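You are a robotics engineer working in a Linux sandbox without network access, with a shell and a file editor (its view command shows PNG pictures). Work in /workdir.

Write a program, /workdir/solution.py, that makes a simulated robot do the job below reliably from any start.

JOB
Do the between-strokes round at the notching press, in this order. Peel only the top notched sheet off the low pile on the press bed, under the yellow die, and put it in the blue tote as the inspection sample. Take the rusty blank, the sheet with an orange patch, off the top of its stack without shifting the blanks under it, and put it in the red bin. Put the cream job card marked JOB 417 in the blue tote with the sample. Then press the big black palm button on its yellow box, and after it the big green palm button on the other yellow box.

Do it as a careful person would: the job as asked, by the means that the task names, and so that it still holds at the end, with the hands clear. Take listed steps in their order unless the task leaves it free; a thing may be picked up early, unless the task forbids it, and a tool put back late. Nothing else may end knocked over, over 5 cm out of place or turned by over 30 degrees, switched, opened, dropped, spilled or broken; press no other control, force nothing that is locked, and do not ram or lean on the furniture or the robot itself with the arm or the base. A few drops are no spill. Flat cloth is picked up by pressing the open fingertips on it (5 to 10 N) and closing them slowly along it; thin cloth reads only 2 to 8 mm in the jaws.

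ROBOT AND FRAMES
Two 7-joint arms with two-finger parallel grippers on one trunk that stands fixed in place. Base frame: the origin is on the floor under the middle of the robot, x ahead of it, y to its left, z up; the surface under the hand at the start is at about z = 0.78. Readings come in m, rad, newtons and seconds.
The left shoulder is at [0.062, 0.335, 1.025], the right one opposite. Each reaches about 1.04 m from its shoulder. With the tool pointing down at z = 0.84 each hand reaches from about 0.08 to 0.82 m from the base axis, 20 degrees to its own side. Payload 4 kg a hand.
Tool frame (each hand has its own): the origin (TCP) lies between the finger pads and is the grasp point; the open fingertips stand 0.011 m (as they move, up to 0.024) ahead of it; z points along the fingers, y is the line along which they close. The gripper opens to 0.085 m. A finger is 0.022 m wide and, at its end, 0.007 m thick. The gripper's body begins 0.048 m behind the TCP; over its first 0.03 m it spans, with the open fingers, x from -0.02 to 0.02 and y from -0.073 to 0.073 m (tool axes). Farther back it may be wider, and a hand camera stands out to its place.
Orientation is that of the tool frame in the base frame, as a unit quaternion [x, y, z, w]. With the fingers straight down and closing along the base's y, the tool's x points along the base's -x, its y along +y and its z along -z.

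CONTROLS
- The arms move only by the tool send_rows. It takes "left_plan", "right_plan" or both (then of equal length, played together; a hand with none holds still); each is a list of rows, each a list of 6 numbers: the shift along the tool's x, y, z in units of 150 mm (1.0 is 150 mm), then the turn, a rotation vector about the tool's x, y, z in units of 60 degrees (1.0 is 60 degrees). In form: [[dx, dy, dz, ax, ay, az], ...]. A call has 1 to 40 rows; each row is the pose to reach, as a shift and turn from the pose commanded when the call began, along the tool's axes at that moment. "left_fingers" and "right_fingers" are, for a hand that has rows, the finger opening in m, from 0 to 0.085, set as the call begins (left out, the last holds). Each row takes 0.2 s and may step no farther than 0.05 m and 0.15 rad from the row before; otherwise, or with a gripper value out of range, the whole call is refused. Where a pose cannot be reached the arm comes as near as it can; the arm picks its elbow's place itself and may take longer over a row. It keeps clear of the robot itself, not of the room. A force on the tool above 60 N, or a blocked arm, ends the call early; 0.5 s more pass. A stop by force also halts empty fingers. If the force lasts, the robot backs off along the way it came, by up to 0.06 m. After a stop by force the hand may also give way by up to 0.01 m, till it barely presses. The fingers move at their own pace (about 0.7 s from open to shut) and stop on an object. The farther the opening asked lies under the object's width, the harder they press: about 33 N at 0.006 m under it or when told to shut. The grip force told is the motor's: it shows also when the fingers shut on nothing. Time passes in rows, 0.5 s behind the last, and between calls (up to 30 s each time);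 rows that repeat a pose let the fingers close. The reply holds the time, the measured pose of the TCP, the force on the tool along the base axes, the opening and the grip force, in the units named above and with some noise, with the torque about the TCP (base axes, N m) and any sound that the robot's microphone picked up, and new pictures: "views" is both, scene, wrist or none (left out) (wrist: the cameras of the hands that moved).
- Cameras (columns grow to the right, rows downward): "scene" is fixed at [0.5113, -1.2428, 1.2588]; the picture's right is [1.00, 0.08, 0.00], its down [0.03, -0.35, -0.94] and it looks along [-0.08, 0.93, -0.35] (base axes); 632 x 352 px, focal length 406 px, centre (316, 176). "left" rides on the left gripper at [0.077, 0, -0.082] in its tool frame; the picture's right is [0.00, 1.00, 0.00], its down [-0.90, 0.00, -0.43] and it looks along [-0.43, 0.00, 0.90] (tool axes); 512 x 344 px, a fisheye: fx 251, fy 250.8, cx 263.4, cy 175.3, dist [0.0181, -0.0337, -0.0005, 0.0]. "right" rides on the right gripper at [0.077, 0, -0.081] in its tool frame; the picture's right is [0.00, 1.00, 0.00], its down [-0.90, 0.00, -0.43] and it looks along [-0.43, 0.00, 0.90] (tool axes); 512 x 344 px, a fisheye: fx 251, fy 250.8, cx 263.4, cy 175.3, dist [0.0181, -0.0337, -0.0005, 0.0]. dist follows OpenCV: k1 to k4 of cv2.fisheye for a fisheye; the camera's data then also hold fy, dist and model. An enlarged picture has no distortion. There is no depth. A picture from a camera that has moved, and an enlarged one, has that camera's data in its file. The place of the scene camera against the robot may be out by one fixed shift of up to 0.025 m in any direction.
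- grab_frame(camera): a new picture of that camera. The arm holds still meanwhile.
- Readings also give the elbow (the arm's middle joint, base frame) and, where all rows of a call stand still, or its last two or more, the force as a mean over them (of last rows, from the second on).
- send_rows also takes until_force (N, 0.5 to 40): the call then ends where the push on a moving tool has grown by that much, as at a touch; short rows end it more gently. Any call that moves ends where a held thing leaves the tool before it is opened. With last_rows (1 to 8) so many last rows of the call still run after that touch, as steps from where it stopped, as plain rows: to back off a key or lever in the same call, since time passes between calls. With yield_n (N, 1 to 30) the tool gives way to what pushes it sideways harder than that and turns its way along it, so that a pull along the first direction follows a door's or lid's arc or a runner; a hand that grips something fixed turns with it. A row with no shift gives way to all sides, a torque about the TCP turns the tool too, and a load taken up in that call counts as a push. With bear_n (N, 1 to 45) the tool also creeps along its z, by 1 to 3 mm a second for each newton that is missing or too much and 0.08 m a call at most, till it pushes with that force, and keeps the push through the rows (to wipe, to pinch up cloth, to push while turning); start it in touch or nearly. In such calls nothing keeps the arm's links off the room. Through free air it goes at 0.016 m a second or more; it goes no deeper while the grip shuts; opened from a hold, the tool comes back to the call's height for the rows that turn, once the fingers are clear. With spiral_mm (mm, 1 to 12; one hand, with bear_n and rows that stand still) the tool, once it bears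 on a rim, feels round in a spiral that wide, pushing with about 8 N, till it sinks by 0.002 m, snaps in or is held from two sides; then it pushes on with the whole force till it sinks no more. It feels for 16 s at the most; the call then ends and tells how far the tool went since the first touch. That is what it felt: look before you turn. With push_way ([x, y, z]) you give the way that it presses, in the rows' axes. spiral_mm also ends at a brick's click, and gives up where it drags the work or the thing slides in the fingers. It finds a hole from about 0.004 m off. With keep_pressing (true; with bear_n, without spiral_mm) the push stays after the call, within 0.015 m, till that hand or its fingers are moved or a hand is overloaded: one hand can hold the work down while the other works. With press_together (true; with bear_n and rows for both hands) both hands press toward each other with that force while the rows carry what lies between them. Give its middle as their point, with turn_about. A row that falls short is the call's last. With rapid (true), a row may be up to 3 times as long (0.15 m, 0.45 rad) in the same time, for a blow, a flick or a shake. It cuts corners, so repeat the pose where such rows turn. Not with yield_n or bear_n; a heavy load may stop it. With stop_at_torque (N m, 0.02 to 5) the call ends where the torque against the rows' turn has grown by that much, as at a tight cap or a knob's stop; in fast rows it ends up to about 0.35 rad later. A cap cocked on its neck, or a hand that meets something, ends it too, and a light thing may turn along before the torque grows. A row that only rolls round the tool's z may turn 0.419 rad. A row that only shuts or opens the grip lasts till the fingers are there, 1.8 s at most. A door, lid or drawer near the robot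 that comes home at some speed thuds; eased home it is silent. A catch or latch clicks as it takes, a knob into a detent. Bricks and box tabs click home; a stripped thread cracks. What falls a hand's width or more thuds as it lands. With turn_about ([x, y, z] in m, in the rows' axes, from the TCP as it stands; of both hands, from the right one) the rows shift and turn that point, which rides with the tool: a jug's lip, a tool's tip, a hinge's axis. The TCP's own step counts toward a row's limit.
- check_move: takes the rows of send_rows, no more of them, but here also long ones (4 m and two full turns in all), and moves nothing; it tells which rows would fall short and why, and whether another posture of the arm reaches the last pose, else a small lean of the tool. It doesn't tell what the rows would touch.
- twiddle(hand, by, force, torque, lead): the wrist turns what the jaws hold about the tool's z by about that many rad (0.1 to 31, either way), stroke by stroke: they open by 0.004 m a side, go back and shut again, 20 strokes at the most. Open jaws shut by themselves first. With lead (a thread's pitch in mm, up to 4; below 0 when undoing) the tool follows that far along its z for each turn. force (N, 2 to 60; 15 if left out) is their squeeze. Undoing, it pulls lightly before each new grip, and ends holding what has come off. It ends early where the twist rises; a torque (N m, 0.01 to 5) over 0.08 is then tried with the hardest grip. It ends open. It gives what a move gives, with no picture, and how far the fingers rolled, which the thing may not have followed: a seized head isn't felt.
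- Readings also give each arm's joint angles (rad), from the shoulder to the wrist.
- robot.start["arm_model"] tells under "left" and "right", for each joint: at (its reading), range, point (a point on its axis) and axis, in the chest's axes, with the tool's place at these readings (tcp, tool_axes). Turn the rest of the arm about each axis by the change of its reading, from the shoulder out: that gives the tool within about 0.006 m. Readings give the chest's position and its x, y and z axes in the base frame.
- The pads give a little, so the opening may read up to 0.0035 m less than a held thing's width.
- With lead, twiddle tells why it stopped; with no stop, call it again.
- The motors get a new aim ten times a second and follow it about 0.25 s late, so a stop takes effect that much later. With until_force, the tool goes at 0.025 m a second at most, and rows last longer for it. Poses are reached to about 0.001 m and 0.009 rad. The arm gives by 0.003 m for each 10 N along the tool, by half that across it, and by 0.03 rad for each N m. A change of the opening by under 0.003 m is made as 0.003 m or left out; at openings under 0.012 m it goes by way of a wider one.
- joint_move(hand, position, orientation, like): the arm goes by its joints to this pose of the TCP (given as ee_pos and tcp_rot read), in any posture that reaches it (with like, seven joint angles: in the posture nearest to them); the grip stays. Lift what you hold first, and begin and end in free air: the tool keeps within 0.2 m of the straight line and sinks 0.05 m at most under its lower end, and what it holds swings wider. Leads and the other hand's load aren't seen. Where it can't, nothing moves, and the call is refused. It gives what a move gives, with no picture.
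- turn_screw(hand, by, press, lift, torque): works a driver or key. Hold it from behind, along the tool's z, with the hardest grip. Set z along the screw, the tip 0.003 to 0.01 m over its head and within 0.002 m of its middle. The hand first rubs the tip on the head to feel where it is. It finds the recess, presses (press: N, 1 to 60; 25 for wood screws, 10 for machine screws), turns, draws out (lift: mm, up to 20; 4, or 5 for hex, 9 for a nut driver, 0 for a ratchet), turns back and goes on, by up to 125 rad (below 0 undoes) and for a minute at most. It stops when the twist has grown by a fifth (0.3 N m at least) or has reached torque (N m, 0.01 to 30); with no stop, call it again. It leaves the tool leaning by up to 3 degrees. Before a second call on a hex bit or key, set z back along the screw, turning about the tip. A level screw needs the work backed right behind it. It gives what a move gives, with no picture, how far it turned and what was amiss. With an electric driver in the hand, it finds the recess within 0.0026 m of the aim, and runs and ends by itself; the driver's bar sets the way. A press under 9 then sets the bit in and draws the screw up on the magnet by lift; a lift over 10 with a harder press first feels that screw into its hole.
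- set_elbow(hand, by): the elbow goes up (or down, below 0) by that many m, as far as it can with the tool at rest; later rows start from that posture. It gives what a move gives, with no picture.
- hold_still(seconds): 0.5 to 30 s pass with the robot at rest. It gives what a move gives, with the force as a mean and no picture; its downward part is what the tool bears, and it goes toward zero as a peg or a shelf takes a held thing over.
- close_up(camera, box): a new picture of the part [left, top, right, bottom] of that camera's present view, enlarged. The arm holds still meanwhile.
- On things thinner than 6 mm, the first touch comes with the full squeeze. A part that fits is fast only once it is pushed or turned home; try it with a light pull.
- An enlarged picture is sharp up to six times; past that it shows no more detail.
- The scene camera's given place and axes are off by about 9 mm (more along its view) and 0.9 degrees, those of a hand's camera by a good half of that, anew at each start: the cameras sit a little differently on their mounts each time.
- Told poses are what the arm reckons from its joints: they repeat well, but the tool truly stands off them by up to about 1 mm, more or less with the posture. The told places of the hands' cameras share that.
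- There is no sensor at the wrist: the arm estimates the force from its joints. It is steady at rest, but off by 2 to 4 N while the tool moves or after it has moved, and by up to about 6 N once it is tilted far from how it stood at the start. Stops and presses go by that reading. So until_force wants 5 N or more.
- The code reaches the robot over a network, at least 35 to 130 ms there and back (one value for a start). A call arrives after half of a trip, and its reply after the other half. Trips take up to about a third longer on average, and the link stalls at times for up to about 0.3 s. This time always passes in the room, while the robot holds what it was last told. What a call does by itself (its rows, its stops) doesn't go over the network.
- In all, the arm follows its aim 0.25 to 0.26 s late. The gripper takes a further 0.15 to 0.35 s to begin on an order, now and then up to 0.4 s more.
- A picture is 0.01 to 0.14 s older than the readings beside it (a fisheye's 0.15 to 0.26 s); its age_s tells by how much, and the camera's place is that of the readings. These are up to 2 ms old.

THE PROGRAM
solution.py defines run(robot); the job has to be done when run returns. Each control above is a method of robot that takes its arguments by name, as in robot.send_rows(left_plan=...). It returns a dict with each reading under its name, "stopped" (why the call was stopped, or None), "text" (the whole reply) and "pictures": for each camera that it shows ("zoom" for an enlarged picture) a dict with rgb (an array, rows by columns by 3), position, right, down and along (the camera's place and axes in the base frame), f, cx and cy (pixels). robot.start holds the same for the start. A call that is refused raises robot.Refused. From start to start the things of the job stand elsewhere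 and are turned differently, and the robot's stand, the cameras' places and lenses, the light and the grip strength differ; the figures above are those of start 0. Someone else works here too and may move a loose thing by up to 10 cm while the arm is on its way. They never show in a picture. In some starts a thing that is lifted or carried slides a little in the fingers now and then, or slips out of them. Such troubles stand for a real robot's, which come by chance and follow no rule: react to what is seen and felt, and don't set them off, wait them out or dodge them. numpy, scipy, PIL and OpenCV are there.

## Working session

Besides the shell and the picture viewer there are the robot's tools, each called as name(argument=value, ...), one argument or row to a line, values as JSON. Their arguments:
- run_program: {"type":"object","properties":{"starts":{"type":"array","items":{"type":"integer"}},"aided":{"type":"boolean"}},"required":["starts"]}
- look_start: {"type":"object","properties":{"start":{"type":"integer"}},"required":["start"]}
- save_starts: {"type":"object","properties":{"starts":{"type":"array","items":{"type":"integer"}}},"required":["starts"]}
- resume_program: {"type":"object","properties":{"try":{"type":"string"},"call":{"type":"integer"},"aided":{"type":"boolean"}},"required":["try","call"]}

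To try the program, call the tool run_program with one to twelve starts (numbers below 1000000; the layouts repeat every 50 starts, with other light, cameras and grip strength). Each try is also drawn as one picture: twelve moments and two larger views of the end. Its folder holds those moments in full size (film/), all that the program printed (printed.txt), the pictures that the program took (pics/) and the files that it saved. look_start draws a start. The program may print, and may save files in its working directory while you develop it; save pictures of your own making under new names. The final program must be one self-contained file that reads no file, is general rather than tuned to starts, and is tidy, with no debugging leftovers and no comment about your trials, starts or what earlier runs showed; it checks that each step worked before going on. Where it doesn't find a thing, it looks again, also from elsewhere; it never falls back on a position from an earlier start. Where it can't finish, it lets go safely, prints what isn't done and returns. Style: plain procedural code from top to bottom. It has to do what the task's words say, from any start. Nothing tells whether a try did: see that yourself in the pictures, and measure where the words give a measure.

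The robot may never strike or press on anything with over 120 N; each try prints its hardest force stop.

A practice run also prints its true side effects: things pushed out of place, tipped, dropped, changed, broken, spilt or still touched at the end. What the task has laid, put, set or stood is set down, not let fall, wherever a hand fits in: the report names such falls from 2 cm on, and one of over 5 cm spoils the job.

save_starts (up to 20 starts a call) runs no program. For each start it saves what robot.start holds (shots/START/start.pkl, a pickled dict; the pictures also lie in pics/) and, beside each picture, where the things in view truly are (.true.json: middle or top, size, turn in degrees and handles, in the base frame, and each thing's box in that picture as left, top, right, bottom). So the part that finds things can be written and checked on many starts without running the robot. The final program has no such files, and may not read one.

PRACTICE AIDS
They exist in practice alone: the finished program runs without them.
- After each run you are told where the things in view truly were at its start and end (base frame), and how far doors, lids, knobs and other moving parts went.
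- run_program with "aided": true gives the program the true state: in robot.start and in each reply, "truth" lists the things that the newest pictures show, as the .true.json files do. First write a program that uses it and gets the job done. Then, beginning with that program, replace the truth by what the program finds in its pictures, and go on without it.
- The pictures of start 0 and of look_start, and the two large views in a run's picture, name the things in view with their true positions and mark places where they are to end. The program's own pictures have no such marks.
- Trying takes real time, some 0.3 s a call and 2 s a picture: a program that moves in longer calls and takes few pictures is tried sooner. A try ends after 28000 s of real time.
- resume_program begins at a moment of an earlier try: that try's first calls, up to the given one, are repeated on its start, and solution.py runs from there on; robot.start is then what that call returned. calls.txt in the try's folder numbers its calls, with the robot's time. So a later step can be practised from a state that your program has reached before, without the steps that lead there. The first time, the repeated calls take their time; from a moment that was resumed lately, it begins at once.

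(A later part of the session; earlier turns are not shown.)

```bash
cd /workdir; cat src/p3.py
```

```text
# ---------------------------------------------------------------- taking a flat thing

def facing(flat, angle):
    """The flat's centre, its own heading nearest to angle, and its size along and across that."""
    at, long_side = places[flat["name"]]
    quarters = round((angle - long_side) / 90)
    length, width = flat["size"][::-1] if quarters % 2 else flat["size"]
    return at, long_side + 90 * quarters, length, width


def grip_pose(grip, far_edge, angle, tilt, pitch=None, spare=0.0):
    """Tool pose with the flat tilted up about its far edge and the pads sloping by pitch.

    The near edge rests on the lower pad and the upper fingertip on the flat's face,
    with the jaws spare wider than that.
    """
    pads = tilted(angle, tilt if pitch is None else pitch)
    skew = np.radians(grip["skew"])
    along, across = pads @ [np.cos(skew), np.sin(skew), 0], pads[:, 2] * grip["roll"]
    gape = 0.0 if pitch is None else grip["depth"] * np.tan(np.radians(pitch - tilt))
    near_edge = far_edge + tilted(angle, tilt) @ [-grip["length"], grip["offset"], 0]
    tip = near_edge + pads @ [grip["depth"] - 0.011 * abs(np.sin(skew)), 0.012 * np.sin(skew), (gape - spare) / 2]
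    return tip - along * tip_ahead(gape), np.column_stack([np.cross(across, along), across, along])


def jaw_gape(grip):
    return grip["depth"] * np.tan(np.radians(grip["pitch"])) + JAW_PLAY


def view_pose(flat, at, angle):
    """Pose from which the hand's camera sees the whole flat, also once it is slid out."""
    back = facing(flat, angle)[2] / 2 + flat["standoff"]
    return at - back * heading(angle) + 0.11 * UP, camera_up(angle, flat["lean"])


def slide_pose(flat, at, angle):
    """Pose that puts both fingertips on the flat, well over its support."""
    rotation = camera_up(angle, flat["lean"])
    return at + flat["spot"] * heading(angle) - rotation @ [-0.011, 0, tip_ahead(flat["spread"])], rotation


def pinch_way(grip, at, angle):
    """Poses from the side of the overhanging flat to the pinch."""
    pinch = grip_pose(grip, at + heading(angle) * grip["length"] / 2, angle, 0, grip["pitch"], JAW_PLAY)
    back = pinch[0] - (grip["depth"] + 0.01) * tilted(angle, grip["pitch"])[:, 0] + 0.005 * UP
    return [(back + 0.09 * UP, pinch[1]), (back, pinch[1]), raised(pinch, 0.005), pinch]


def standing_way(grip, at, angle):
    """Poses that stand the pinched flat on its far edge at this place and then take it deeper."""
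    stand = grip_pose(grip, at - 0.002 * UP, angle, 90)
    return [grip_pose(grip, at + 0.03 * UP, angle, 68), raised(stand, 0.03), stand,
            raised(stand, grip["depth"] - grip["hold"])]


def taking_way(flat, grip, remaining):
    """The poses to look at the flat, slide it by remaining and take hold of it, and their clearance."""
    at, angle, _, _ = facing(flat, grip["angle"])
    view, slide = view_pose(flat, at, angle), slide_pose(flat, at, angle)
    back = -remaining * heading(angle)
    pinch = [raised(view, 0.04)] + pinch_way(grip, at + back, angle)
    stand = standing_way(grip, at, angle) if grip["hold"] > grip["depth"] else []
    gap = min(clearance([view, slide, (slide[0] + back, slide[1])], flat["spread"], target="bench"),
              clearance(between(view, pinch, 0.03, 0.3) + stand, jaw_gape(grip)))
    return [view, slide] + pinch + stand, gap


def grip_choices(flat, wanted, remaining):
    """(cost, grip, way) of the pinches at one edge that keep clear; off its middle only where that is cheaper."""
    _, angle, length, width = facing(flat, wanted)
    choices = []
    for skew, roll in itertools.product((0, 20, 40, 60), (1, -1)):
        cheapest = np.inf
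        for offset, pitch in itertools.product((0, -0.1, 0.1, -0.2, 0.2, -0.3, 0.3), flat["pitches"]):
            cost = 0.004 * (pitch - flat["pitches"][0]) ** 3 + 0.05 * skew + 6 * abs(offset)
            if cost < cheapest:
                grip = dict(angle=angle, length=length, width=width, depth=flat["depth"], hold=flat["hold"],
                            pitch=pitch, roll=roll, skew=skew * roll, offset=offset * width)
                way, gap = taking_way(flat, grip, remaining)
                if cost + crowding(gap) < cheapest:
                    cheapest = cost + crowding(gap)
                    choices.append((cheapest, grip, way))
    return choices


def plan_grip(flat, box, angles, remaining):
    """The easiest grip, if any, with its hand and way, with which the flat can also be set down in the box."""
    choices = [choice for angle in angles for choice in grip_choices(flat, angle, remaining)]
    best = np.inf, None, None
    for (cost, grip, way), hand in itertools.product(sorted(choices, key=lambda choice: choice[0]), SIDE):
        way = [overhead(hand, way[0])] + way
        arm = postures(hand, way) if cost + 1.8 < best[0] and hand in flat["hands"] else []
        placings = plan_placings(dict(grip, hand=hand), box) if arm and cost + arm[0][0] + 1.2 < best[0] else []
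        if placings and cost + arm[0][0] + placings[0][0] < best[0]:
            best = cost + arm[0][0] + placings[0][0], dict(grip, hand=hand), way
    note("GRIP", best[1] and [best[1][k] for k in "hand angle pitch roll skew offset".split()], best[0])
    return best[1:]


def lies_near(name, place, distance, turn=8):
    at, angle = places[name]
    return np.linalg.norm(at - place[0]) < distance and abs(least_turn(angle - place[1])) < turn


def inspect(flat):
    """Measure the flat, and the boxes near it, from close by."""
    hand = flat["hands"][0]
    at, angle, _, _ = facing(flat, 0)
    view = raised(view_pose(flat, at, angle), 0.02)
    use_only(hand)
    travel(hand, [overhead(hand, view), view])
    locate([look(hand)], (TOTE, BIN))
    move(hand, [view])
    find_at_home(look(hand), flat, angle)


def approach(flat, box):
    """Bring a hand to where it sees the flat closely; returns a grip that suits things as they lie now."""
    name = flat["name"]
    for _ in range(4):
        planned = places[name]
        grip, way = plan_grip(flat, box, flat["edges"], flat["slide"])
        if not grip:
            inspect(flat)
            continue
        hand = grip["hand"]
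        use_only(hand)
        travel(hand, way)
        locate([look(hand)], [TOTE, BIN] + [CARD] * (flat is CARD))
        way, gap = taking_way(flat, grip, flat["slide"])
        if not lies_near(name, planned, 0.03) or gap < 0.001:
            continue
        move(hand, way[:1], fingers=flat["spread"])
        if not find_at_home(look(hand), flat, grip["angle"]):
            search(name, flat, flat["hands"])
        elif taking_way(flat, grip, flat["slide"])[1] > 0.001:
            return grip
    raise RuntimeError(f"no way was found to take the {name}")


def slide_to(hand, flat, now, goal, angle):
    """Press the fingertips on the flat and draw it to the goal, turning it from one heading to the other."""
    at = places[flat["name"]][0]
    pose = slide_pose(flat, at, now)
    end = slide_pose(flat, goal + flat["lag"] * (goal - at) / np.linalg.norm(goal - at), angle)
    propped = 0.025 * ("fallen" in flat)
    move(hand, [(pose[0] - 0.03 * heading(now) + 0.04 * UP, pose[1]), raised(pose, 0.01 + propped)], settle=2)
    touch(hand, pose, 0.005 + propped, 0.006)
    push = dict(bear_n=flat["press"], push_way=(pose[1].T @ -UP).tolist(), settle=2)
    send(hand, [(tool(hand)[0], pose[1])], **push)
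    send(hand, [(tool(hand)[0] + end[0] - pose[0], end[1])], step=0.004, **push)
    send(hand, [(tool(hand)[0] + 0.025 * UP, end[1])], step=0.015, settle=0)


def draw_out(flat, grip):
    """Slide the flat until it squarely overhangs the support on which it lay at home; tells whether it does."""
    hand, name = grip["hand"], flat["name"]
    for _ in range(6):
        angle = grip["angle"]
        goal = grip["home"] - flat["slide"] * heading(angle)
        at, now, _, _ = facing(flat, angle)
        along, across, _ = np.abs((at - goal) @ turned(UP, angle))
        if along < 0.0025 and across < flat["leeway"] and abs(now - angle) < 4:
            return True
        slide_to(hand, flat, now, goal, angle)
        move(hand, [view_pose(flat, grip["home"], angle)])
        remember(name, goal + 0.3 * (at - goal), places[name][1] + 0.8 * (angle - now))
        view = look(hand)
        locate([view], (TOTE, BIN))
        if not find_flat(view, flat, angle, NEAR) and not find_astray(view, flat, grip):
            break
        if flat is CARD:
            follow_cork(view, grip)
    return False


def pinch_up(flat, grip):
    """Close the jaws on the overhanging edge and tilt the flat up into them; tells whether it is held."""
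    hand, (at, angle, length, _) = grip["hand"], facing(flat, grip["angle"])
    way = pinch_way(grip, at, angle)
    move(hand, [raised(tool(hand), 0.04)] + way[:2], fingers=jaw_gape(grip))
    move(hand, way[2:3], step=0.01)
    # The upper fingertip holds the flat down, or the closing jaws would squirt it away.
    sink = touch(hand, way[3], 0.003, 0.007) - flat["preload"]
    pressed = raised(way[3], sink)
    send(hand, [pressed], settle=2)
    send(hand, [pressed], start=pressed, fingers=0, settle=2)
    far_edge, pitch = at + heading(angle) * length / 2, grip["pitch"]
    if flat["name"] == CARD["name"]:
        # Tilted slowly, the card would push its light block along.
        arc = [grip_pose(grip, far_edge + 0.02 * UP - 0.008 * heading(angle), angle, pitch)]
        call("send_rows", **{hand + "_plan": as_rows(pressed, arc * 3)}, rapid=True)
    else:
        arc = [grip_pose(grip, far_edge + 0.004 * share * heading(angle) + (1 - share) * sink * UP,
                         angle, pitch * share, pitch) for share in np.arange(1, 17) / 16]
        stopped = send(hand, arc, start=pressed) or ""
        if "left the tool" in stopped and opening(hand) > flat["thickest"]:  # it has only shifted in the jaws
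            send(hand, [pose for pose in arc[:-1] if pose[0][2] > tool(hand)[0][2]] + arc[-1:])
    if holding(hand) and opening(hand) < flat["thickest"]:
        return take_deeper(grip)
    if opening(hand) >= flat["thickest"]:
        send(hand, arc[len(arc) // 4:][::-1], step=0.01)
    send(hand, [tool(hand)], fingers=jaw_gape(grip), settle=3)
    send(hand, [(tool(hand)[0] + way[1][0] - way[3][0], way[1][1]), way[0]], step=0.015)
    return False


def take_deeper(grip):
    """Stand a flat that is pinched by little on its support and take a deeper hold; tells whether it is held."""
    hand, way = grip["hand"], standing_way(grip, grip["home"], grip["angle"])
    if grip["hold"] > grip["depth"] and not send(hand, way[:2]) and holding(hand):
        lower(hand, way[2], 0.019, 0.002)
        send(hand, [tool(hand)], fingers=JAW_PLAY, settle=3)
        send(hand, way[3:], step=0.01)
        send(hand, [tool(hand)], fingers=0, settle=3)
    return holding(hand)


def find_again(flat, grip):
    """Measure the flat on its support; tells whether it is there and faces the way that the grip needs."""
    hand, home, angle = grip["hand"], grip["home"], grip["angle"]
    pose = view_pose(flat, home, angle)
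    use_only(hand)
    travel(hand, [overhead(hand, pose), pose] + pinch_way(grip, home - flat["slide"] * heading(angle), angle))
    move(hand, [pose], fingers=flat["spread"])
    view = look(hand)
    found = find_astray(view, flat, grip)
    if found and flat is CARD:
        follow_cork(view, grip)
    return found and facing(flat, angle)[2] == grip["length"]


# ---------------------------------------------------------------- fetching a flat that fell on the bench

def fallen(flat):
    """The flat as it is to be found and handled on the bench."""
    return dict(flat, fallen=True, top=BENCH + 0.002, least=0.85, hands=list(SIDE), standoff=0.047, lean=75,
                spread=min(flat["size"][1] - 0.026, 0.085), spot=0, slide=0, leeway=0.003)


def room_for(flat, centres, angles):
    """How far the flat keeps from anything on the bench when it lies at these places with these headings."""
    feet = [block for thing in (TOTE, BIN, CORK, CARD) if thing["name"] != flat["name"] for block in footprint(thing)]
    rim = np.array([point for point in itertools.product(np.linspace(-0.5, 0.5, 13), repeat=2) if 0.5 in np.abs(point)])
    along, across = (rim * flat["size"]).T[..., None]
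    outlines = along * heading(angles).T[..., None, :] + across * heading(angles + 90).T[..., None, :]
    return distances(centres[..., None, :] + outlines + 0.006 * UP, fixtures("bench") + feet).min(axis=-1)


def sweep_gap(flat, start, end):
    """How closely the flat, once under way, passes anything on the bench between two places."""
    count = int(np.linalg.norm(end[0] - start[0]) / 0.012) + 1
    return room_for(flat, *(np.linspace(last, first, count, endpoint=False) for first, last in zip(start, end))).min()


def can_turn(start, end):
    """Whether a drag is long enough for its turn: a flat follows the fingers round only while it slides."""
    return abs(end[1] - start[1]) < 4 + 450 * np.linalg.norm(end[0] - start[0])


def plan_drag(flat, start, end):
    """The easiest hand, if any, with its stance, side of the flat and way, to slide it between two places."""
    best = np.inf, None
    for shift, share, lean, side in itertools.product((0, -0.25, 0.25), (1, 0.6), (75, 62, 88), (0, 90, 180, 270)):
        stance = dict(flat, lean=lean, spread=share * flat["spread"], spot=shift * flat["size"][side // 90 % 2])
        ends = [slide_pose(stance, at, angle + side) for at, angle in (start, end)]
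        cost = 6 * abs(shift) + 3 * (1 - share) + 0.03 * abs(lean - flat["lean"])
        if cost < best[0]:
            cost += crowding(clearance(between(ends[0], ends, 0.02, 0.2), stance["spread"], target="bench"))
        for hand in SIDE:
            way = [overhead(hand, ends[0]), *ends]
            arm = postures(hand, way) if cost < best[0] else []
            if arm and cost + arm[0][0] < best[0]:
                best = cost + arm[0][0], (hand, stance, side, way)
    return best[1]


def waypoints(flat, start, goal):
    """The goal, then the places from which it is hardly harder to reach than from the start, the easiest first.

    The effort spreads out from the goal over a grid of places and headings; narrow passages add to it.
    """
    middle = np.array([places["black"][0][0] - 0.11, (start[0][1] + goal[0][1]) / 2, flat["top"]])
    field = level_grid(middle, 0, (0.34, abs(start[0][1] - goal[0][1]) + 0.22), 0.01)
    turns = least_turn(goal[1] - start[1] + np.arange(0, 180, 4))
    gaps = np.stack([room_for(flat, field, start[1] + turn) for turn in turns], -1)
    toll = np.where(gaps < -0.005, np.inf, 1 + 200 * np.maximum(0.012 - gaps, 0))
    toll[0] = toll[:, 0] = np.inf
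    first, last = [(*np.unravel_index(np.linalg.norm(field - at, axis=2).argmin(), field.shape[:2]), k)
                   for at, k in ((start[0], np.abs(turns).argmin()), (goal[0], 0))]
    effort, steps = np.full(toll.shape, np.inf), np.ones((3, 3, 3))
    effort[last] = steps[1, 1] = 0
    for _ in range(120):
        effort = np.minimum(effort, toll + minimum_filter(effort, footprint=steps, mode="wrap"))
    cells = np.argwhere(effort < effort[first] + 6)
    stops = [(field[i, j], start[1] + turns[k]) for i, j, k in cells[np.argsort(effort[tuple(cells.T)])]]
    return [(goal[0], start[1] + turns[0])] + [stop for stop in stops if np.linalg.norm(stop[0] - start[0]) > 0.02]


def next_drag(flat, goal):
    """The next place on the flat's way to the goal, and the drag to it."""
    start = places[flat["name"]]
    stops = [stop for stop in waypoints(flat, start, goal) if can_turn(start, stop)]
    gap_to = functools.cache(lambda i: sweep_gap(flat, start, stops[i]))
    for margin in (0.006, 0, -0.005):
        for i in itertools.islice((i for i in range(len(stops)) if gap_to(i) > margin), 0, 60, 3):
            drag = plan_drag(flat, start, stops[i])
            if drag:
                return stops[i], drag
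    raise RuntimeError(f"the fallen {flat['name']} cannot be slid to the bench's edge")


def edge_grip(flat, box):
    """A place between the palm buttons where a corner of the flat stands out over the bench, and a grip for it.

    The hand comes from beyond the bench's far edge, and its upper fingertip bears just inside that edge.
    """
    name, (at, now) = flat["name"], places[flat["name"]]
    edge = (places["black"][0] + places["green"][0]) / 2 * [1, 1, 0] + [BENCH_EDGE - 0.007, 0, flat["top"]]
    for hand, nearest, pitch, aside in itertools.product(("right", "left"), (0, 1), flat["pitches"][-2:],
                                                         (0.02, 0, 0.04)):
        side = SIDE[hand]
        angle = -120 * side
        end = now + sorted((least_turn(angle + turn - now) for turn in (0, 90)), key=abs)[nearest]
        places[name] = at, end
        _, _, length, width = facing(flat, angle)
        grip = dict(hand=hand, angle=angle, length=length, width=width, depth=flat["depth"], hold=flat["hold"],
                    pitch=pitch, roll=side, skew=20 * side, offset=0.2 * width * side)
        inward = [length / 2 - flat["depth"] / np.cos(np.radians(pitch)), (0.005 - 0.2 * width) * side, 0]
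        goal = places[name] = edge - [0, aside * side, 0] + turned(UP, angle) @ inward, end
        way, gap = taking_way(flat, grip, 0)
        places[name] = at, now
        if gap > 0.002 and sweep_gap(flat, goal, goal) > 0.004 and postures(hand, way) and plan_placings(grip, box):
            return goal, dict(grip, home=goal[0])
    raise RuntimeError(f"there is no room to take the fallen {name}")


def fetch(hand, flat, box):
    """Find the flat on the bench and slide it to the edge; returns a grip for it there."""
    name, view = flat["name"], look(hand)
    if not locate([view], [flat]):
        view = search(name, flat, flat["hands"])
    locate([view], (CORK, TOTE, BIN))
    goal, grip = edge_grip(flat, box)
    for _ in range(20):
        if lies_near(name, goal, 0.02, 4):
            return grip
        stop, (hand, stance, side, way) = next_drag(flat, goal)
        note("FETCH", places[name], goal, stop, hand, side, stance["lean"], stance["spread"], grip["hand"])
        use_only(hand)
        travel(hand, way)
        move(hand, way[:1], fingers=stance["spread"])
        slide_to(hand, stance, places[name][1] + side, stop[0], stop[1] + side)
        remember(name, *stop)
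        locate([search(name, flat, [hand] + flat["hands"])], (CORK, TOTE, BIN))
    raise RuntimeError(f"the fallen {name} would not slide")


# ---------------------------------------------------------------- setting it down

def placing_way(grip, box, quarter, tilt):
    """Poses from above the box to the flat's far edge on its floor, and the way out."""
    grip = dict(grip, depth=grip["hold"])
    at, long_side = places[box["name"]]
    angle = long_side + 90 * quarter
    reach = min(box["floor"][quarter % 2] / 2 - 0.007, grip["length"] / 2 + 0.05)
    slack = (box["floor"][1 - quarter % 2] - grip["width"]) / 2 - 0.008
    aside = np.clip(grip["skew"] * 0.0008, -slack, slack)
    far_edge = at * [1, 1, 0] + (BENCH + 0.004) * UP + reach * heading(angle) + aside * heading(angle + 90)
    entry = far_edge - min(0.035, reach) * heading(angle)
    steep = max(tilt, 80)
    above, down = grip_pose(grip, entry, angle, steep), grip_pose(grip, far_edge, angle, tilt)
    out = down[0] - (grip["depth"] + 0.015) * tilted(angle, tilt)[:, 0], down[1]
    return [raised(above, 1.17 - above[0][2]), raised(above, box["top"] - BENCH + 0.025), raised(above, 0.05),
            raised(down, 0.035), down, out, raised(out, 0.1)]


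def plan_placings(grip, box):
    """(cost, grip as the flat will lie, side of the box, tilt), cheapest first."""
    flipped = dict(grip, roll=-grip["roll"], skew=-grip["skew"], offset=-grip["offset"])
    options = []
    for quarter, (extra, held) in itertools.product(range(4), ((0, grip), (1, flipped))):
        along, across = box["floor"][::-1] if quarter % 2 else box["floor"]
        if grip["length"] > along - 0.01 or grip["width"] > across - 0.02:
            continue
        costs = {}
        for tilt in range(34, 83, 4):
            way = placing_way(held, box, quarter, tilt)
            costs[tilt] = tilt / 40 + crowding(min(clearance(between(way[1], way[2:5], 0.02, 0.1), 0),
                                                   clearance(between(way[4], way[4:], 0.02, 0.1), 0.016)))
        for tilt in sorted(costs, key=costs.get)[:4:3]:
            arm = np.isfinite(costs[tilt]) and postures(grip["hand"], placing_way(held, box, quarter, tilt))
            if arm:
                options.append((costs[tilt] + extra + arm[0][0], held, quarter, tilt))
    return sorted(options, key=lambda option: option[0])


def hover(grip, box, options):
    """Bring the held flat over the box, wherever that stands now; returns the placing way."""
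    hand, name = grip["hand"], box["name"]
    for _ in range(4):
        planned = places[name]
        if not options:
            raise RuntimeError(f"the {name} is out of reach")
        _, held, quarter, tilt = options[0]
        note("PUT", quarter, tilt, held["roll"] == grip["roll"], [round(float(o[0]), 2) for o in options])
        travel(hand, placing_way(held, box, quarter, tilt))
        if name not in locate([look(hand)], [box]):
            search(name, box, [hand])
            travel(hand, placing_way(held, box, quarter, tilt))
        if lies_near(name, planned, 0.02):
            return placing_way(held, box, quarter, tilt)
        options = plan_placings(grip, box)
    raise RuntimeError(f"the {name} would not stay in its place")


def set_down(hand, way):
    """Stand the held flat on its far edge, leaning over, and let it go; it may have slid out a little."""
    move(hand, way[1:4], settle=0)
    lift = lower(hand, way[4], 0.033, 0.006)
    send(hand, [tool(hand)], fingers=0.016, settle=3)
    move(hand, [raised(pose, max(lift, 0)) for pose in way[5:]], step=0.015)
    move(hand, way[:1])


def carry(flat, grip, box, options):
    """Lift the held flat clear and set it down in the box; tells whether it stayed in the jaws until there."""
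    hand, grip["carried off"] = grip["hand"], True
    for _ in range(3):
        try:
            rise(hand, -heading(grip["angle"]) * (0.02 if flat is SHEET else 0))
            set_down(hand, hover(grip, box, options))
            return True
        except RuntimeError:
            note("TROUBLE", _sys.exc_info()[1])
            if not holding(hand):
                at, angle = places[box["name"]]
                inside = np.all(np.abs((tool(hand)[0] - at) @ turned(UP, angle))[:2] < np.divide(box["mouth"], 2))
                grip["carried off"] = np.linalg.norm(tool(hand)[0] - grip["home"]) > 0.18
                rise(hand)
                return inside
    raise RuntimeError(f"the {flat['name']} could not be set down")


def seen_in(hand, flat, box):
    """Look for the flat in the box, from elsewhere too if need be."""
    if lies_in(look(hand), flat, box):
        return True
    for pitch in (70, 100):
        travel(hand, [(places[box["name"]][0] + 0.2 * UP, camera_up(0, pitch))])
        if lies_in(look(hand), flat, box):
            return True
    return False


def transfer(thing, box):
    """Take the flat thing, and only that, set it down in the box and see that it lies there."""
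    flat, grip = thing, approach(thing, box)
    grip["home"], grip["angle"], _, _ = facing(flat, grip["angle"])
    for _ in range(5):
        state["grip"] = grip
        if draw_out(flat, grip):
            options = plan_placings(grip, box)
            if pinch_up(flat, grip) and carry(flat, grip, box, options) and seen_in(grip["hand"], thing, box):
                return
        if not find_again(flat, grip):
            flat = fallen(thing)
            grip = fetch(grip["hand"], flat, box)
            if not find_again(flat, grip):
                break
    raise RuntimeError(f"the {flat['name']} slipped and could not be taken again")


# ---------------------------------------------------------------- the palm buttons

def button_poses(colour):
    """Poses to look at the button and to touch it with the shut fingers, turned clear of the boxes."""
    top = places[colour][0] * [1, 1, 0] + (BUTTON_TOP + tip_ahead(0)) * UP
    angle = max((0, 30, -30, 60, -60, 90, -90), key=lambda angle: min(
        clearance([(top - 0.008 * UP, camera_up(angle, 90))], 0, target=colour), 0.02))
    return (top - 0.02 * heading(angle) + 0.12 * UP, camera_up(angle, 90)), (top, camera_up(angle, 90))


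def push_home(hand, top):
    """Press down in small steps until the button has clicked and sinks no more; tells whether it clicked."""
    aim = raised(top, 0.006)
    move(hand, [raised(top, 0.05), aim], fingers=0, settle=4)
    idle = state["reply"][hand + "_wrist_force"][2]
    clicked = False
    for depth in np.arange(0.002, 0.028, 0.003):
        height = tool(hand)[0][2]
        stopped = send(hand, [raised(top, -depth)], start=aim)
        aim = raised(top, -depth)
        clicked = clicked or "click" in state["reply"]["text"]
        force = state["reply"][hand + "_wrist_force"][2] - idle
        if stopped or force > 45 or clicked and force > 10 and height - tool(hand)[0][2] < 0.001:
            break
    send(hand, [raised(top, 0.03)], step=0.02, start=None if stopped else aim)
    return clicked


def press_button(colour):
    hand = "left" if places[colour][0][1] > 0 else "right"
    use_only(hand)
    for _ in range(3):
        view, top = button_poses(colour)
        travel(hand, [overhead(hand, view), view, top])
        move(hand, [view], fingers=0.085)
        if colour not in locate([look(hand)], (TOTE, BIN, BUTTON_BOX)):
            search(colour, BUTTON_BOX, [hand])
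        elif push_home(hand, button_poses(colour)[1]):
            rise(hand)
            return
    raise RuntimeError(f"the {colour} palm button did not click")


# ---------------------------------------------------------------- the round

def let_go():
    """Lay whatever a hand still holds on the bare bench, and take both hands up."""
    for hand in SIDE:
        rise(hand)
        if holding(hand) and "grip" in state:
            spot = dict(name=hand + " spot", top=BENCH + 0.04, floor=(0.22, 0.22))
            for _, held, quarter, tilt in plan_placings(state["grip"], spot)[:1]:
                way = placing_way(held, spot, quarter, tilt)
                travel(hand, way)
                set_down(hand, way)


def run(robot):
    state.clear()
    places.clear()
    state.update(robot=robot, reply=robot.start, mounts={hand: np.zeros(6) for hand in SIDE})
    steps = [("the notched sheet into the blue tote", transfer, SHEET, TOTE),
             ("the rusty blank into the red bin", transfer, BLANK, BIN),
             ("the job card into the blue tote", transfer, CARD, TOTE),
             ("pressing the black palm button", press_button, "black"),
             ("pressing the green palm button", press_button, "green")]
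    try:
        survey()
        while steps:
            _, action, *things = steps[0]
            action(*things)
            del steps[0]
        print("The round is done.")
    except (RuntimeError, robot.Refused) as trouble:
        note("FAILED", trouble)
        print(f"Stopped: {trouble}. Not done: {'; '.join(step[0] for step in steps)}.")
        try:
            let_go()
        except (RuntimeError, robot.Refused) as further:
            print(f"The hands could not be cleared: {further}.")
```

```bash
cd /workdir; cat src/p1.py
```

```text
"""The between-strokes round at the notching press.

Each flat thing is slid part way off its support, pinched by its faces, tilted up
about its far edge and set down in its box. Then the two palm buttons are pressed.
Lengths are in metres and angles in degrees; a pose is (position, rotation matrix).
"""
import functools
import itertools

import cv2
import numpy as np
from scipy.ndimage import minimum_filter
from scipy.optimize import least_squares
from scipy.spatial.transform import Rotation

UP = np.array([0.0, 0.0, 1.0])
SIDE = {"left": 1, "right": -1}
NEAR, FAR, BOTH = (1, 0), (0, 1), (1, 1)
DIRECTIONS = np.array([np.cos(np.arange(72) * np.pi / 36), np.sin(np.arange(72) * np.pi / 36)])
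BENCH = 0.78
TRAVEL_HEIGHT = 1.13
BUTTON_TOP = 0.857
BENCH_EDGE = 0.081  # the far one, along x from the black palm button
JAW_PLAY = 0.008

# The flat things. top: the height where it lies. edges: the headings to come from.
# standoff, lean, spread: the hand's distance from the edge, pitch and opening as it looks and slides.
# spot, press, slide, lag: where and how hard the fingertips bear, how far they draw it, and how far it lags.
# leeway: how far it may then lie to one side.
# depth, pitches, preload: reach of the pads over the edge, their slopes, their first push.
# hold: their reach as it is carried.
# thickest: the most that one alone reads in the jaws. least: the poorest fit that counts as found.
STEEL = dict(size=(0.185, 0.12), edges=(0,), standoff=0.076, lean=55, spread=0.085, spot=-0.003, press=7,
             lag=0.003, leeway=0.008, depth=0.033, pitches=(37, 40, 43, 46, 49), preload=0.009,
             hold=0.033, thickest=0.0012)
SHEET = dict(STEEL, name="notched sheet", top=0.787, spot=-0.005, slide=0.045, hands=("right", "left"), least=0.3)
BLANK = dict(STEEL, name="rusty blank", top=0.8805, slide=0.040, hands=("left",), least=0.48)
CARD = dict(name="job card", size=(0.127, 0.076), top=0.812, edges=(0, 90, 180, 270), hands=("right", "left"),
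            standoff=0.047, lean=70, spread=0.03, spot=0.008, press=5, slide=0.017, lag=0, leeway=0.008,
            depth=0.021, pitches=(46, 50), preload=0.002, hold=0.035, thickest=0.005,
            colour="white", bottom=0.81, foot=(0.127, 0.076), rounding=0.002, least=0.75)

# The boxes: outer size at the top and at the foot, corner radius, and inner mouth and floor.
TOTE = dict(name="blue tote", colour="blue", top=0.90, bottom=BENCH, size=(0.299, 0.199), foot=(0.275, 0.175),
            rounding=0.018, least=0.45, mouth=(0.272, 0.173), floor=(0.27, 0.166))
BIN = dict(name="red bin", colour="red", top=0.905, bottom=BENCH, size=(0.235, 0.15), foot=(0.225, 0.14),
           rounding=0.004, least=0.5, mouth=(0.22, 0.141), floor=(0.22, 0.136))
BUTTON_BOX = dict(name="button box", colour="yellow", top=0.835, bottom=BENCH, size=(0.075, 0.075),
                  foot=(0.075, 0.075), rounding=0.006, least=0.5)
CORK = dict(name="cork block", colour="tan", top=0.81, bottom=BENCH, size=(0.11, 0.062), foot=(0.11, 0.062),
            rounding=0.002, least=0.55)

# Fixed furniture to keep off, as x and y spans from the black palm button and a z span.
FURNITURE = [
    ((-0.05, 0.05), (0.14, 0.50), (BENCH, 0.84)),    # control box
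    ((-0.032, -0.008), (0.163, 0.187), (0.84, 0.857)),  # reset button
    ((-0.023, 0.013), (0.252, 0.288), (0.84, 0.871)),  # mode selector
    ((-0.03, 0.0), (0.32, 0.40), (0.84, 0.857)),     # stop and start buttons
    ((-0.025, 0.025), (0.425, 0.475), (0.84, 0.885)),  # emergency stop
    ((-0.15, -0.06), (-0.91, -0.81), (BENCH, 0.88)),  # mains isolator
    ((0.331, 0.8), (-0.45, 0.05), (0.877, 1.7)),     # die and ram
    ((0.22, 0.8), (-0.7, -0.35), (1.2, 2.0)),        # flywheel
    ((-0.05, 0.09), (0.8, 0.96), (BENCH, 1.05)),     # bottle
]
# The robot's own arm columns and mast, in the base frame.
COLUMNS = [((0.0, 0.12), (0.27, 0.39), (0.7, 1.1)), ((0.0, 0.12), (-0.39, -0.27), (0.7, 1.1)),
           ((-0.10, -0.02), (-0.04, 0.04), (0.7, 1.6))]

# Where a hand looks over the bench from: x, y to its own side, z, heading and pitch.
OUTLOOKS = [(0.47, 0.22, 1.17, 0, 62), (0.44, 0.52, 1.17, 0, 72), (0.32, 0.05, 1.17, 0, 80),
            (0.32, 0.32, 1.17, 0, 80), (0.32, 0.60, 1.17, 0, 80), (0.42, 0.30, 1.14, 90, 80),
            (0.42, 0.42, 1.14, -80, 80), (0.34, 0.40, 1.20, 0, 60)]

state = {}   # the robot, its last reply and the hand cameras' mounts
places = {}  # name -> (position, heading of the long side) as last seen


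# ---------------------------------------------------------------- geometry

def heading(angle):
    return np.array([np.cos(np.radians(angle)), np.sin(np.radians(angle)), 0.0 * angle])


def least_turn(angle):
    """The smallest turn that leaves a rectangle lying as this one does."""
    return (angle + 90) % 180 - 90


def turned(axis, angle):
    return Rotation.from_rotvec(np.multiply(axis, np.radians(angle))).as_matrix()


def tilted(angle, tilt):
    """Axes (ahead, left, normal) of a plane that slopes down towards a heading."""
    return turned(UP, angle) @ turned([0, 1, 0], tilt)


def camera_up(angle, pitch):
    """Tool rotation that points along a heading, pitched down, with the camera on top."""
    return tilted(angle, pitch) @ np.array([[0, 0, 1], [0, -1, 0], [1, 0, 0]])


def tip_ahead(opening):
    """How far the fingertips stand ahead of the TCP at this opening."""
    return np.sqrt(0.0575 ** 2 - (opening / 2 - 0.0056) ** 2) - 0.033


def raised(pose, height):
    return pose[0] + height * UP, pose[1]


def between(start, stops, step, turn):
    """Poses from start through the stops, at most step (m) and turn (rad) apart."""
    poses = []
    for (p, a), (q, b) in zip([start] + stops, stops):
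        twist = Rotation.from_matrix(a.T @ b).as_rotvec()
        count = int(np.ceil(max(np.linalg.norm(q - p) / step, np.linalg.norm(twist) / turn, 1)))
        for share in np.arange(1, count + 1) / count:
            poses.append((p + (q - p) * share, a @ Rotation.from_rotvec(twist * share).as_matrix()))
    return poses


# ---------------------------------------------------------------- clearance

def hand_balls(opening):
    """Spheres (x, y, z, radius) in the tool frame that cover the hand and wrist."""
    tip, bend = tip_ahead(opening), 0.8 * (1 - opening / 0.085)
    link = np.array([opening / 2 + 0.0245, tip - 0.051])
    knuckle = np.array([0.0306 + 0.0315 * np.cos(bend) + 0.0038 * np.sin(bend),
                        -0.0835 + 0.0315 * np.sin(bend) - 0.0038 * np.cos(bend)])
    balls = [(0, 0, z, 0.04) for z in (-0.09, -0.115, -0.14)]
    balls += [(0, 0, z, 0.047) for z in (-0.18, -0.22, -0.26, -0.31)]
    balls += [(0.082, 0, -0.088, 0.024), (-0.048, 0, -0.09, 0.026),
              (0.06, 0.027, -0.152, 0.024), (0.06, -0.027, -0.152, 0.024)]
    for sx, sy in itertools.product((-1, 1), repeat=2):
        balls += [(sx * 0.007, sy * (opening / 2 + 0.004), tip - back, 0.004) for back in (0.004, 0.018, 0.033)]
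        balls += [(sx * 0.011, sy * y, z, 0.009) for y, z in (link, (link + knuckle) / 2, knuckle)]
    return np.array(balls)


def fixtures(target):
    """Blocks (origin, heading, spans) for the robot's stand, the furniture and the buttons, but not the target."""
    blocks = [(np.zeros(3), 0, spans) for spans in COLUMNS]
    if "black" in places:
        bench = [((-0.32, BENCH_EDGE), (-1.2, 1.0), (0.70, BENCH))] * (target != "bench")
        blocks += [(places["black"][0] * [1, 1, 0], 0, spans) for spans in FURNITURE + bench]
    for colour in {"black", "green"} & set(places) - {target}:
        blocks.append((places[colour][0] * [1, 1, 0], 0, ((-0.04, 0.04), (-0.04, 0.04), (BENCH, BUTTON_TOP))))
        blocks.append((places[colour][0] * [1, 1, 0], 0, ((-0.02, 0.02), (-0.055, 0.055), (BENCH, BENCH + 0.015))))
    return blocks


def uprights(thing, parts):
    """Blocks of a loose thing's height over these x and y spans of it; none if it has not been found."""
    if thing["name"] not in places:
        return []
    at, angle = places[thing["name"]]
    return [(at * [1, 1, 0], angle, (*part, (BENCH, thing["top"]))) for part in parts]


def footprint(thing):
    return uprights(thing, [[(-side / 2, side / 2) for side in thing["foot"]]])


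def walls(box):
    (a, b), (c, d) = np.divide(box["mouth"], 2), np.divide(box["size"], 2)
    return uprights(box, [((a, c), (-d, d)), ((-c, -a), (-d, d)), ((-c, c), (b, d)), ((-c, c), (-d, -b))])


def distances(points, blocks):
    """How far each point lies outside the nearest of the blocks; below zero inside one."""
    nearest = 1.0
    for origin, angle, spans in blocks:
        low, high = np.transpose(spans)
        local = (points - origin) @ turned(UP, angle)
        outside = np.maximum(low - local, local - high)
        distance = np.linalg.norm(np.maximum(outside, 0), axis=-1) + np.minimum(outside.max(axis=-1), 0)
        nearest = np.minimum(nearest, distance)
    return nearest


def clearance(poses, opening, loaded=False, target=None):
    """Smallest gap between the hand at these poses, loaded or not, and any obstacle but its target."""
    balls = np.vstack([hand_balls(opening)] + [(0, 0, 0.04, 0.13)] * loaded)
    points = np.array([p + balls[:, :3] @ rotation.T for p, rotation in poses])
    return (distances(points, fixtures(target) + footprint(CORK) + walls(TOTE) + walls(BIN)) - balls[:, 3]).min()


def crowding(gap):
    """Cost of passing an obstacle this closely."""
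    return np.inf if gap < 0.003 else 100 * max(0.012 - gap, 0)


# ---------------------------------------------------------------- arm model

def forward(hand, joints):
    """Tool positions and rotations, joint points and joint axes for a batch of postures."""
    model = state["robot"].start["arm_model"][hand]
    rotation = np.tile(np.eye(3), (len(joints), 1, 1))
    shift = np.tile(state["robot"].start["chest position"], (len(joints), 1))
    points, axes = [], []
    for i, (axis, point) in enumerate(zip(np.array(model["axis"]), np.array(model["point"]))):
        points.append(rotation @ point + shift)
        axes.append(rotation @ axis)
        step = Rotation.from_rotvec(np.outer(joints[:, i] - model["at"][i], axis)).as_matrix()
        shift = shift + np.einsum("nij,nj->ni", rotation, point - step @ point)
        rotation = rotation @ step
    return (rotation @ model["tcp"] + shift, rotation @ np.transpose(model["tool_axes"]),
            np.stack(points, 1), np.stack(axes, 1))


def joint_limits(hand):
    return np.transpose(state["robot"].start["arm_model"][hand]["range"])


def inverse(hand, joints, pose, rounds):
    """Damped least squares from a batch of postures to a pose; also tells which arrived."""
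    for _ in range(rounds):
        tcp, rotation, points, axes = forward(hand, joints)
        twist = Rotation.from_matrix(pose[1] @ rotation.transpose(0, 2, 1)).as_rotvec()
        error = np.hstack([pose[0] - tcp, 0.3 * twist])
        rates = np.concatenate([np.cross(axes, tcp[:, None] - points), 0.3 * axes], axis=2)
        step = rates @ np.linalg.solve(rates.transpose(0, 2, 1) @ rates + 1e-3 * np.eye(6), error[..., None])
        step = step[..., 0] / np.maximum(1, 2 * np.abs(step).max(axis=1))
        joints = np.clip(joints + step, *joint_limits(hand))
    return joints, np.linalg.norm(error, axis=1) < 0.002


def strain(hand, joints):
    """Cost of postures near joint limits, twisted, with a straight wrist or a low or inward elbow."""
    low, high = joint_limits(hand)
    room = np.minimum(joints - low, high - joints) * [1, 1, 1, 2, 1, 1, 1]
    elbow = forward(hand, joints)[2][:, 3]
    return (10 * (np.maximum(0.5 - room, 0) ** 2).sum(axis=1) + 2 * np.maximum(0.4 - np.abs(joints[:, 5]), 0)
            + 10 * np.maximum(1.27 - elbow[:, 2], 0) + 5 * np.maximum(0.2 - SIDE[hand] * elbow[:, 1], 0)
            + 10 * np.maximum(-0.05 - elbow[:, 0], 0) + 0.8 * joints[:, 2] ** 2)


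def postures(hand, poses):
    """(cost, joints) at the first pose from which the other poses can be followed, cheapest first."""
    now = np.array(state["reply"][hand + "_joint angles"])
    seeds = np.random.default_rng(0).uniform([-1.5, 0, -1, 0.6, -1, 0.5, -3], [1.5, 1, 1, 2, 1, 1.8, 3], (50, 7))
    first, arrived = inverse(hand, np.vstack([now, seeds]), poses[0], 25)
    first = joints = first[arrived]
    if not len(first):
        return []
    cost = strain(hand, first) + 1.5 * (first[:, 5] < 0)
    for stop in between(poses[0], poses[1:], 0.08, 0.35):
        joints, arrived = inverse(hand, joints, stop, 4)
        cost = np.where(arrived, np.maximum(cost, strain(hand, joints)), np.inf)
    cost += 0.1 * np.linalg.norm(first - now, axis=1)
    return [(cost[i], first[i]) for i in np.argsort(cost) if np.isfinite(cost[i])]


# ---------------------------------------------------------------- motion

def call(control, **arguments):
    """Use a control; readings that its reply lacks are kept from the one before."""
    state["reply"] = {**state["reply"], **getattr(state["robot"], control)(**arguments)}
    return state["reply"]


def tool(hand):
    reply = state["reply"]
    return np.array(reply[hand + "_ee_pos"]), Rotation.from_quat(reply[hand + "_tcp_rot"]).as_matrix()


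def opening(hand):
    return state["reply"][hand + "_width"]


def holding(hand):
    return 0.0003 < opening(hand) < 0.005


def as_rows(start, poses):
    origin, axes = start
    return [np.r_[axes.T @ (p - origin) / 0.15,
                  Rotation.from_matrix(axes.T @ rotation).as_rotvec(degrees=True) / 60].tolist()
            for p, rotation in poses]


def send(hand, stops, step=0.035, settle=1, fingers=None, start=None, **options):
    """Send rows through the stops; start is the commanded pose if the arm is held off it.

    Returns why the robot stopped early, or None.
    """
    start = start or tool(hand)
    poses = between(start, stops, step, 0.11) + [stops[-1]] * settle
    if fingers is not None:
        options[hand + "_fingers"] = float(fingers)
    while poses:
        batch, poses = poses[:26], poses[26:]
        stopped = call("send_rows", **{hand + "_plan": as_rows(start, batch)}, **options)["stopped"]
        if stopped:
            return stopped
        start = batch[-1]
    return None


def move(hand, stops, **options):
    """Move through free air and make sure of arriving."""
    empty = not holding(hand)
    stopped = send(hand, stops, **options)
    if empty and "left the tool" in (stopped or ""):  # what had slipped still leant on the fingers
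        stopped = send(hand, stops, **options)
    if not stopped and np.linalg.norm(tool(hand)[0] - stops[-1][0]) > 0.0015:
        stopped = send(hand, stops[-1:])
    if stopped or np.linalg.norm(tool(hand)[0] - stops[-1][0]) > 0.006:
        raise RuntimeError(f"the {hand} hand did not arrive ({stopped or 'out of reach'})")


def lower(hand, pose, above, below):
    """Go down slowly until a touch near the pose, or to so far below it; tells the height over the pose."""
    for _ in range(3):
        send(hand, [raised(pose, -below)], step=0.002, settle=0, until_force=5)
        height = tool(hand)[0][2] - pose[0][2]
        if height < above:
            return height
    raise RuntimeError(f"the {hand} hand met something on its way down")


def touch(hand, pose, above, below):
    """Go down to a touch that must come near the pose; tells the height over the pose."""
    height = lower(hand, pose, above, below + 0.008)
    if height < -below:
        raise RuntimeError(f"the {hand} hand felt no touch where it should")
    return height


def pose_of(hand, joints):
    tcp, rotation, _, _ = forward(hand, joints[None])
    return tcp[0], rotation[0]


def joints_to(hand, joints, halvings=3):
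    """Go to a posture; a move that the robot refuses is made in halves."""
    at, rotation = pose_of(hand, joints)
    try:
        stopped = call("joint_move", hand=hand, position=at.tolist(), like=joints.tolist(),
                       orientation=Rotation.from_matrix(rotation).as_quat().tolist())["stopped"]
    except state["robot"].Refused as refusal:
        if not halvings:
            raise RuntimeError(f"the {hand} arm's move was refused ({refusal})") from None
        joints_to(hand, (joints + state["reply"][hand + "_joint angles"]) / 2, halvings - 1)
        joints_to(hand, joints, halvings - 1)
    else:
        if stopped:
            raise RuntimeError(f"the {hand} arm was stopped on its way ({stopped})")


def can_swing(hand, start, end):
    """Whether the hand stays high and clear on the straight way between two postures."""
    tcp, rotation, _, _ = forward(hand, np.linspace(start, end, 20)[1:])
    return (tcp[:, 2].min() > 1.05 and rotation[:, 2, 2].max() < 0.2
            and clearance(list(zip(tcp, rotation)), 0.085, holding(hand)) > 0.02)


def route(hand, poses):
    """Postures, if any, that lead to the first pose and suit the others; the fewest if the hand is loaded.

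    Where the straight way is blocked, the wrist is turned over at the resting place.
    """
    now = np.array(state["reply"][hand + "_joint angles"])
    rest = postures(hand, [rest_pose(hand)])[0][1]
    ways = [(cost + count * (1.5 if holding(hand) else 0.2), [now, *stops, goal])
            for (cost, goal), count in itertools.product(postures(hand, poses), range(4))
            for stops in itertools.combinations([np.r_[rest[:4], now[4:]], rest, np.r_[rest[:4], goal[4:]]], count)]
    for _, way in sorted(ways, key=lambda way: way[0]):
        if all(can_swing(hand, start, end) for start, end in zip(way, way[1:])):
            return way[1:]
    return []


def travel(hand, poses):
    """Rise, and go by the joints to the first pose, in a posture that suits the others as well."""
    rise(hand)
    way = route(hand, poses)
    if not way:
        raise RuntimeError(f"the {hand} arm found no way to its work")
    for joints in way:
        joints_to(hand, joints)


def rest_pose(hand):
    return np.array([0.25, 0.66 * SIDE[hand], 1.18]), camera_up(60 * SIDE[hand], 80)


def overhead(hand, pose):
    """The pose at travelling height, over the bench and leaning as the arm finds easy."""
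    at = np.array([min(pose[0][0], 0.45 if holding(hand) else 0.55), pose[0][1], TRAVEL_HEIGHT])
    easy = 0.8 * (at - [0.06, 0.33 * SIDE[hand], TRAVEL_HEIGHT]) - UP
    return at, Rotation.align_vectors([easy], [pose[1][:, 2]])[0].as_matrix() @ pose[1]


def rise(hand, back=0):
    """Take the hand up to travelling height: first clear of its work, then over the bench."""
    now = tool(hand)
    if now[0][2] < TRAVEL_HEIGHT - 0.02:
        clear = now[0] + back + 0.05 * UP, now[1]
        high = raised(clear, np.clip(TRAVEL_HEIGHT - clear[0][2], 0, 0.11))
        move(hand, [raised(now, 0.02), clear, high, overhead(hand, high)])


def use_only(hand):
    """Put the other arm to rest."""
    other = "left" if hand == "right" else "right"
    if np.linalg.norm(tool(other)[0] - rest_pose(other)[0]) > 0.03:
        travel(other, [rest_pose(other)])
```

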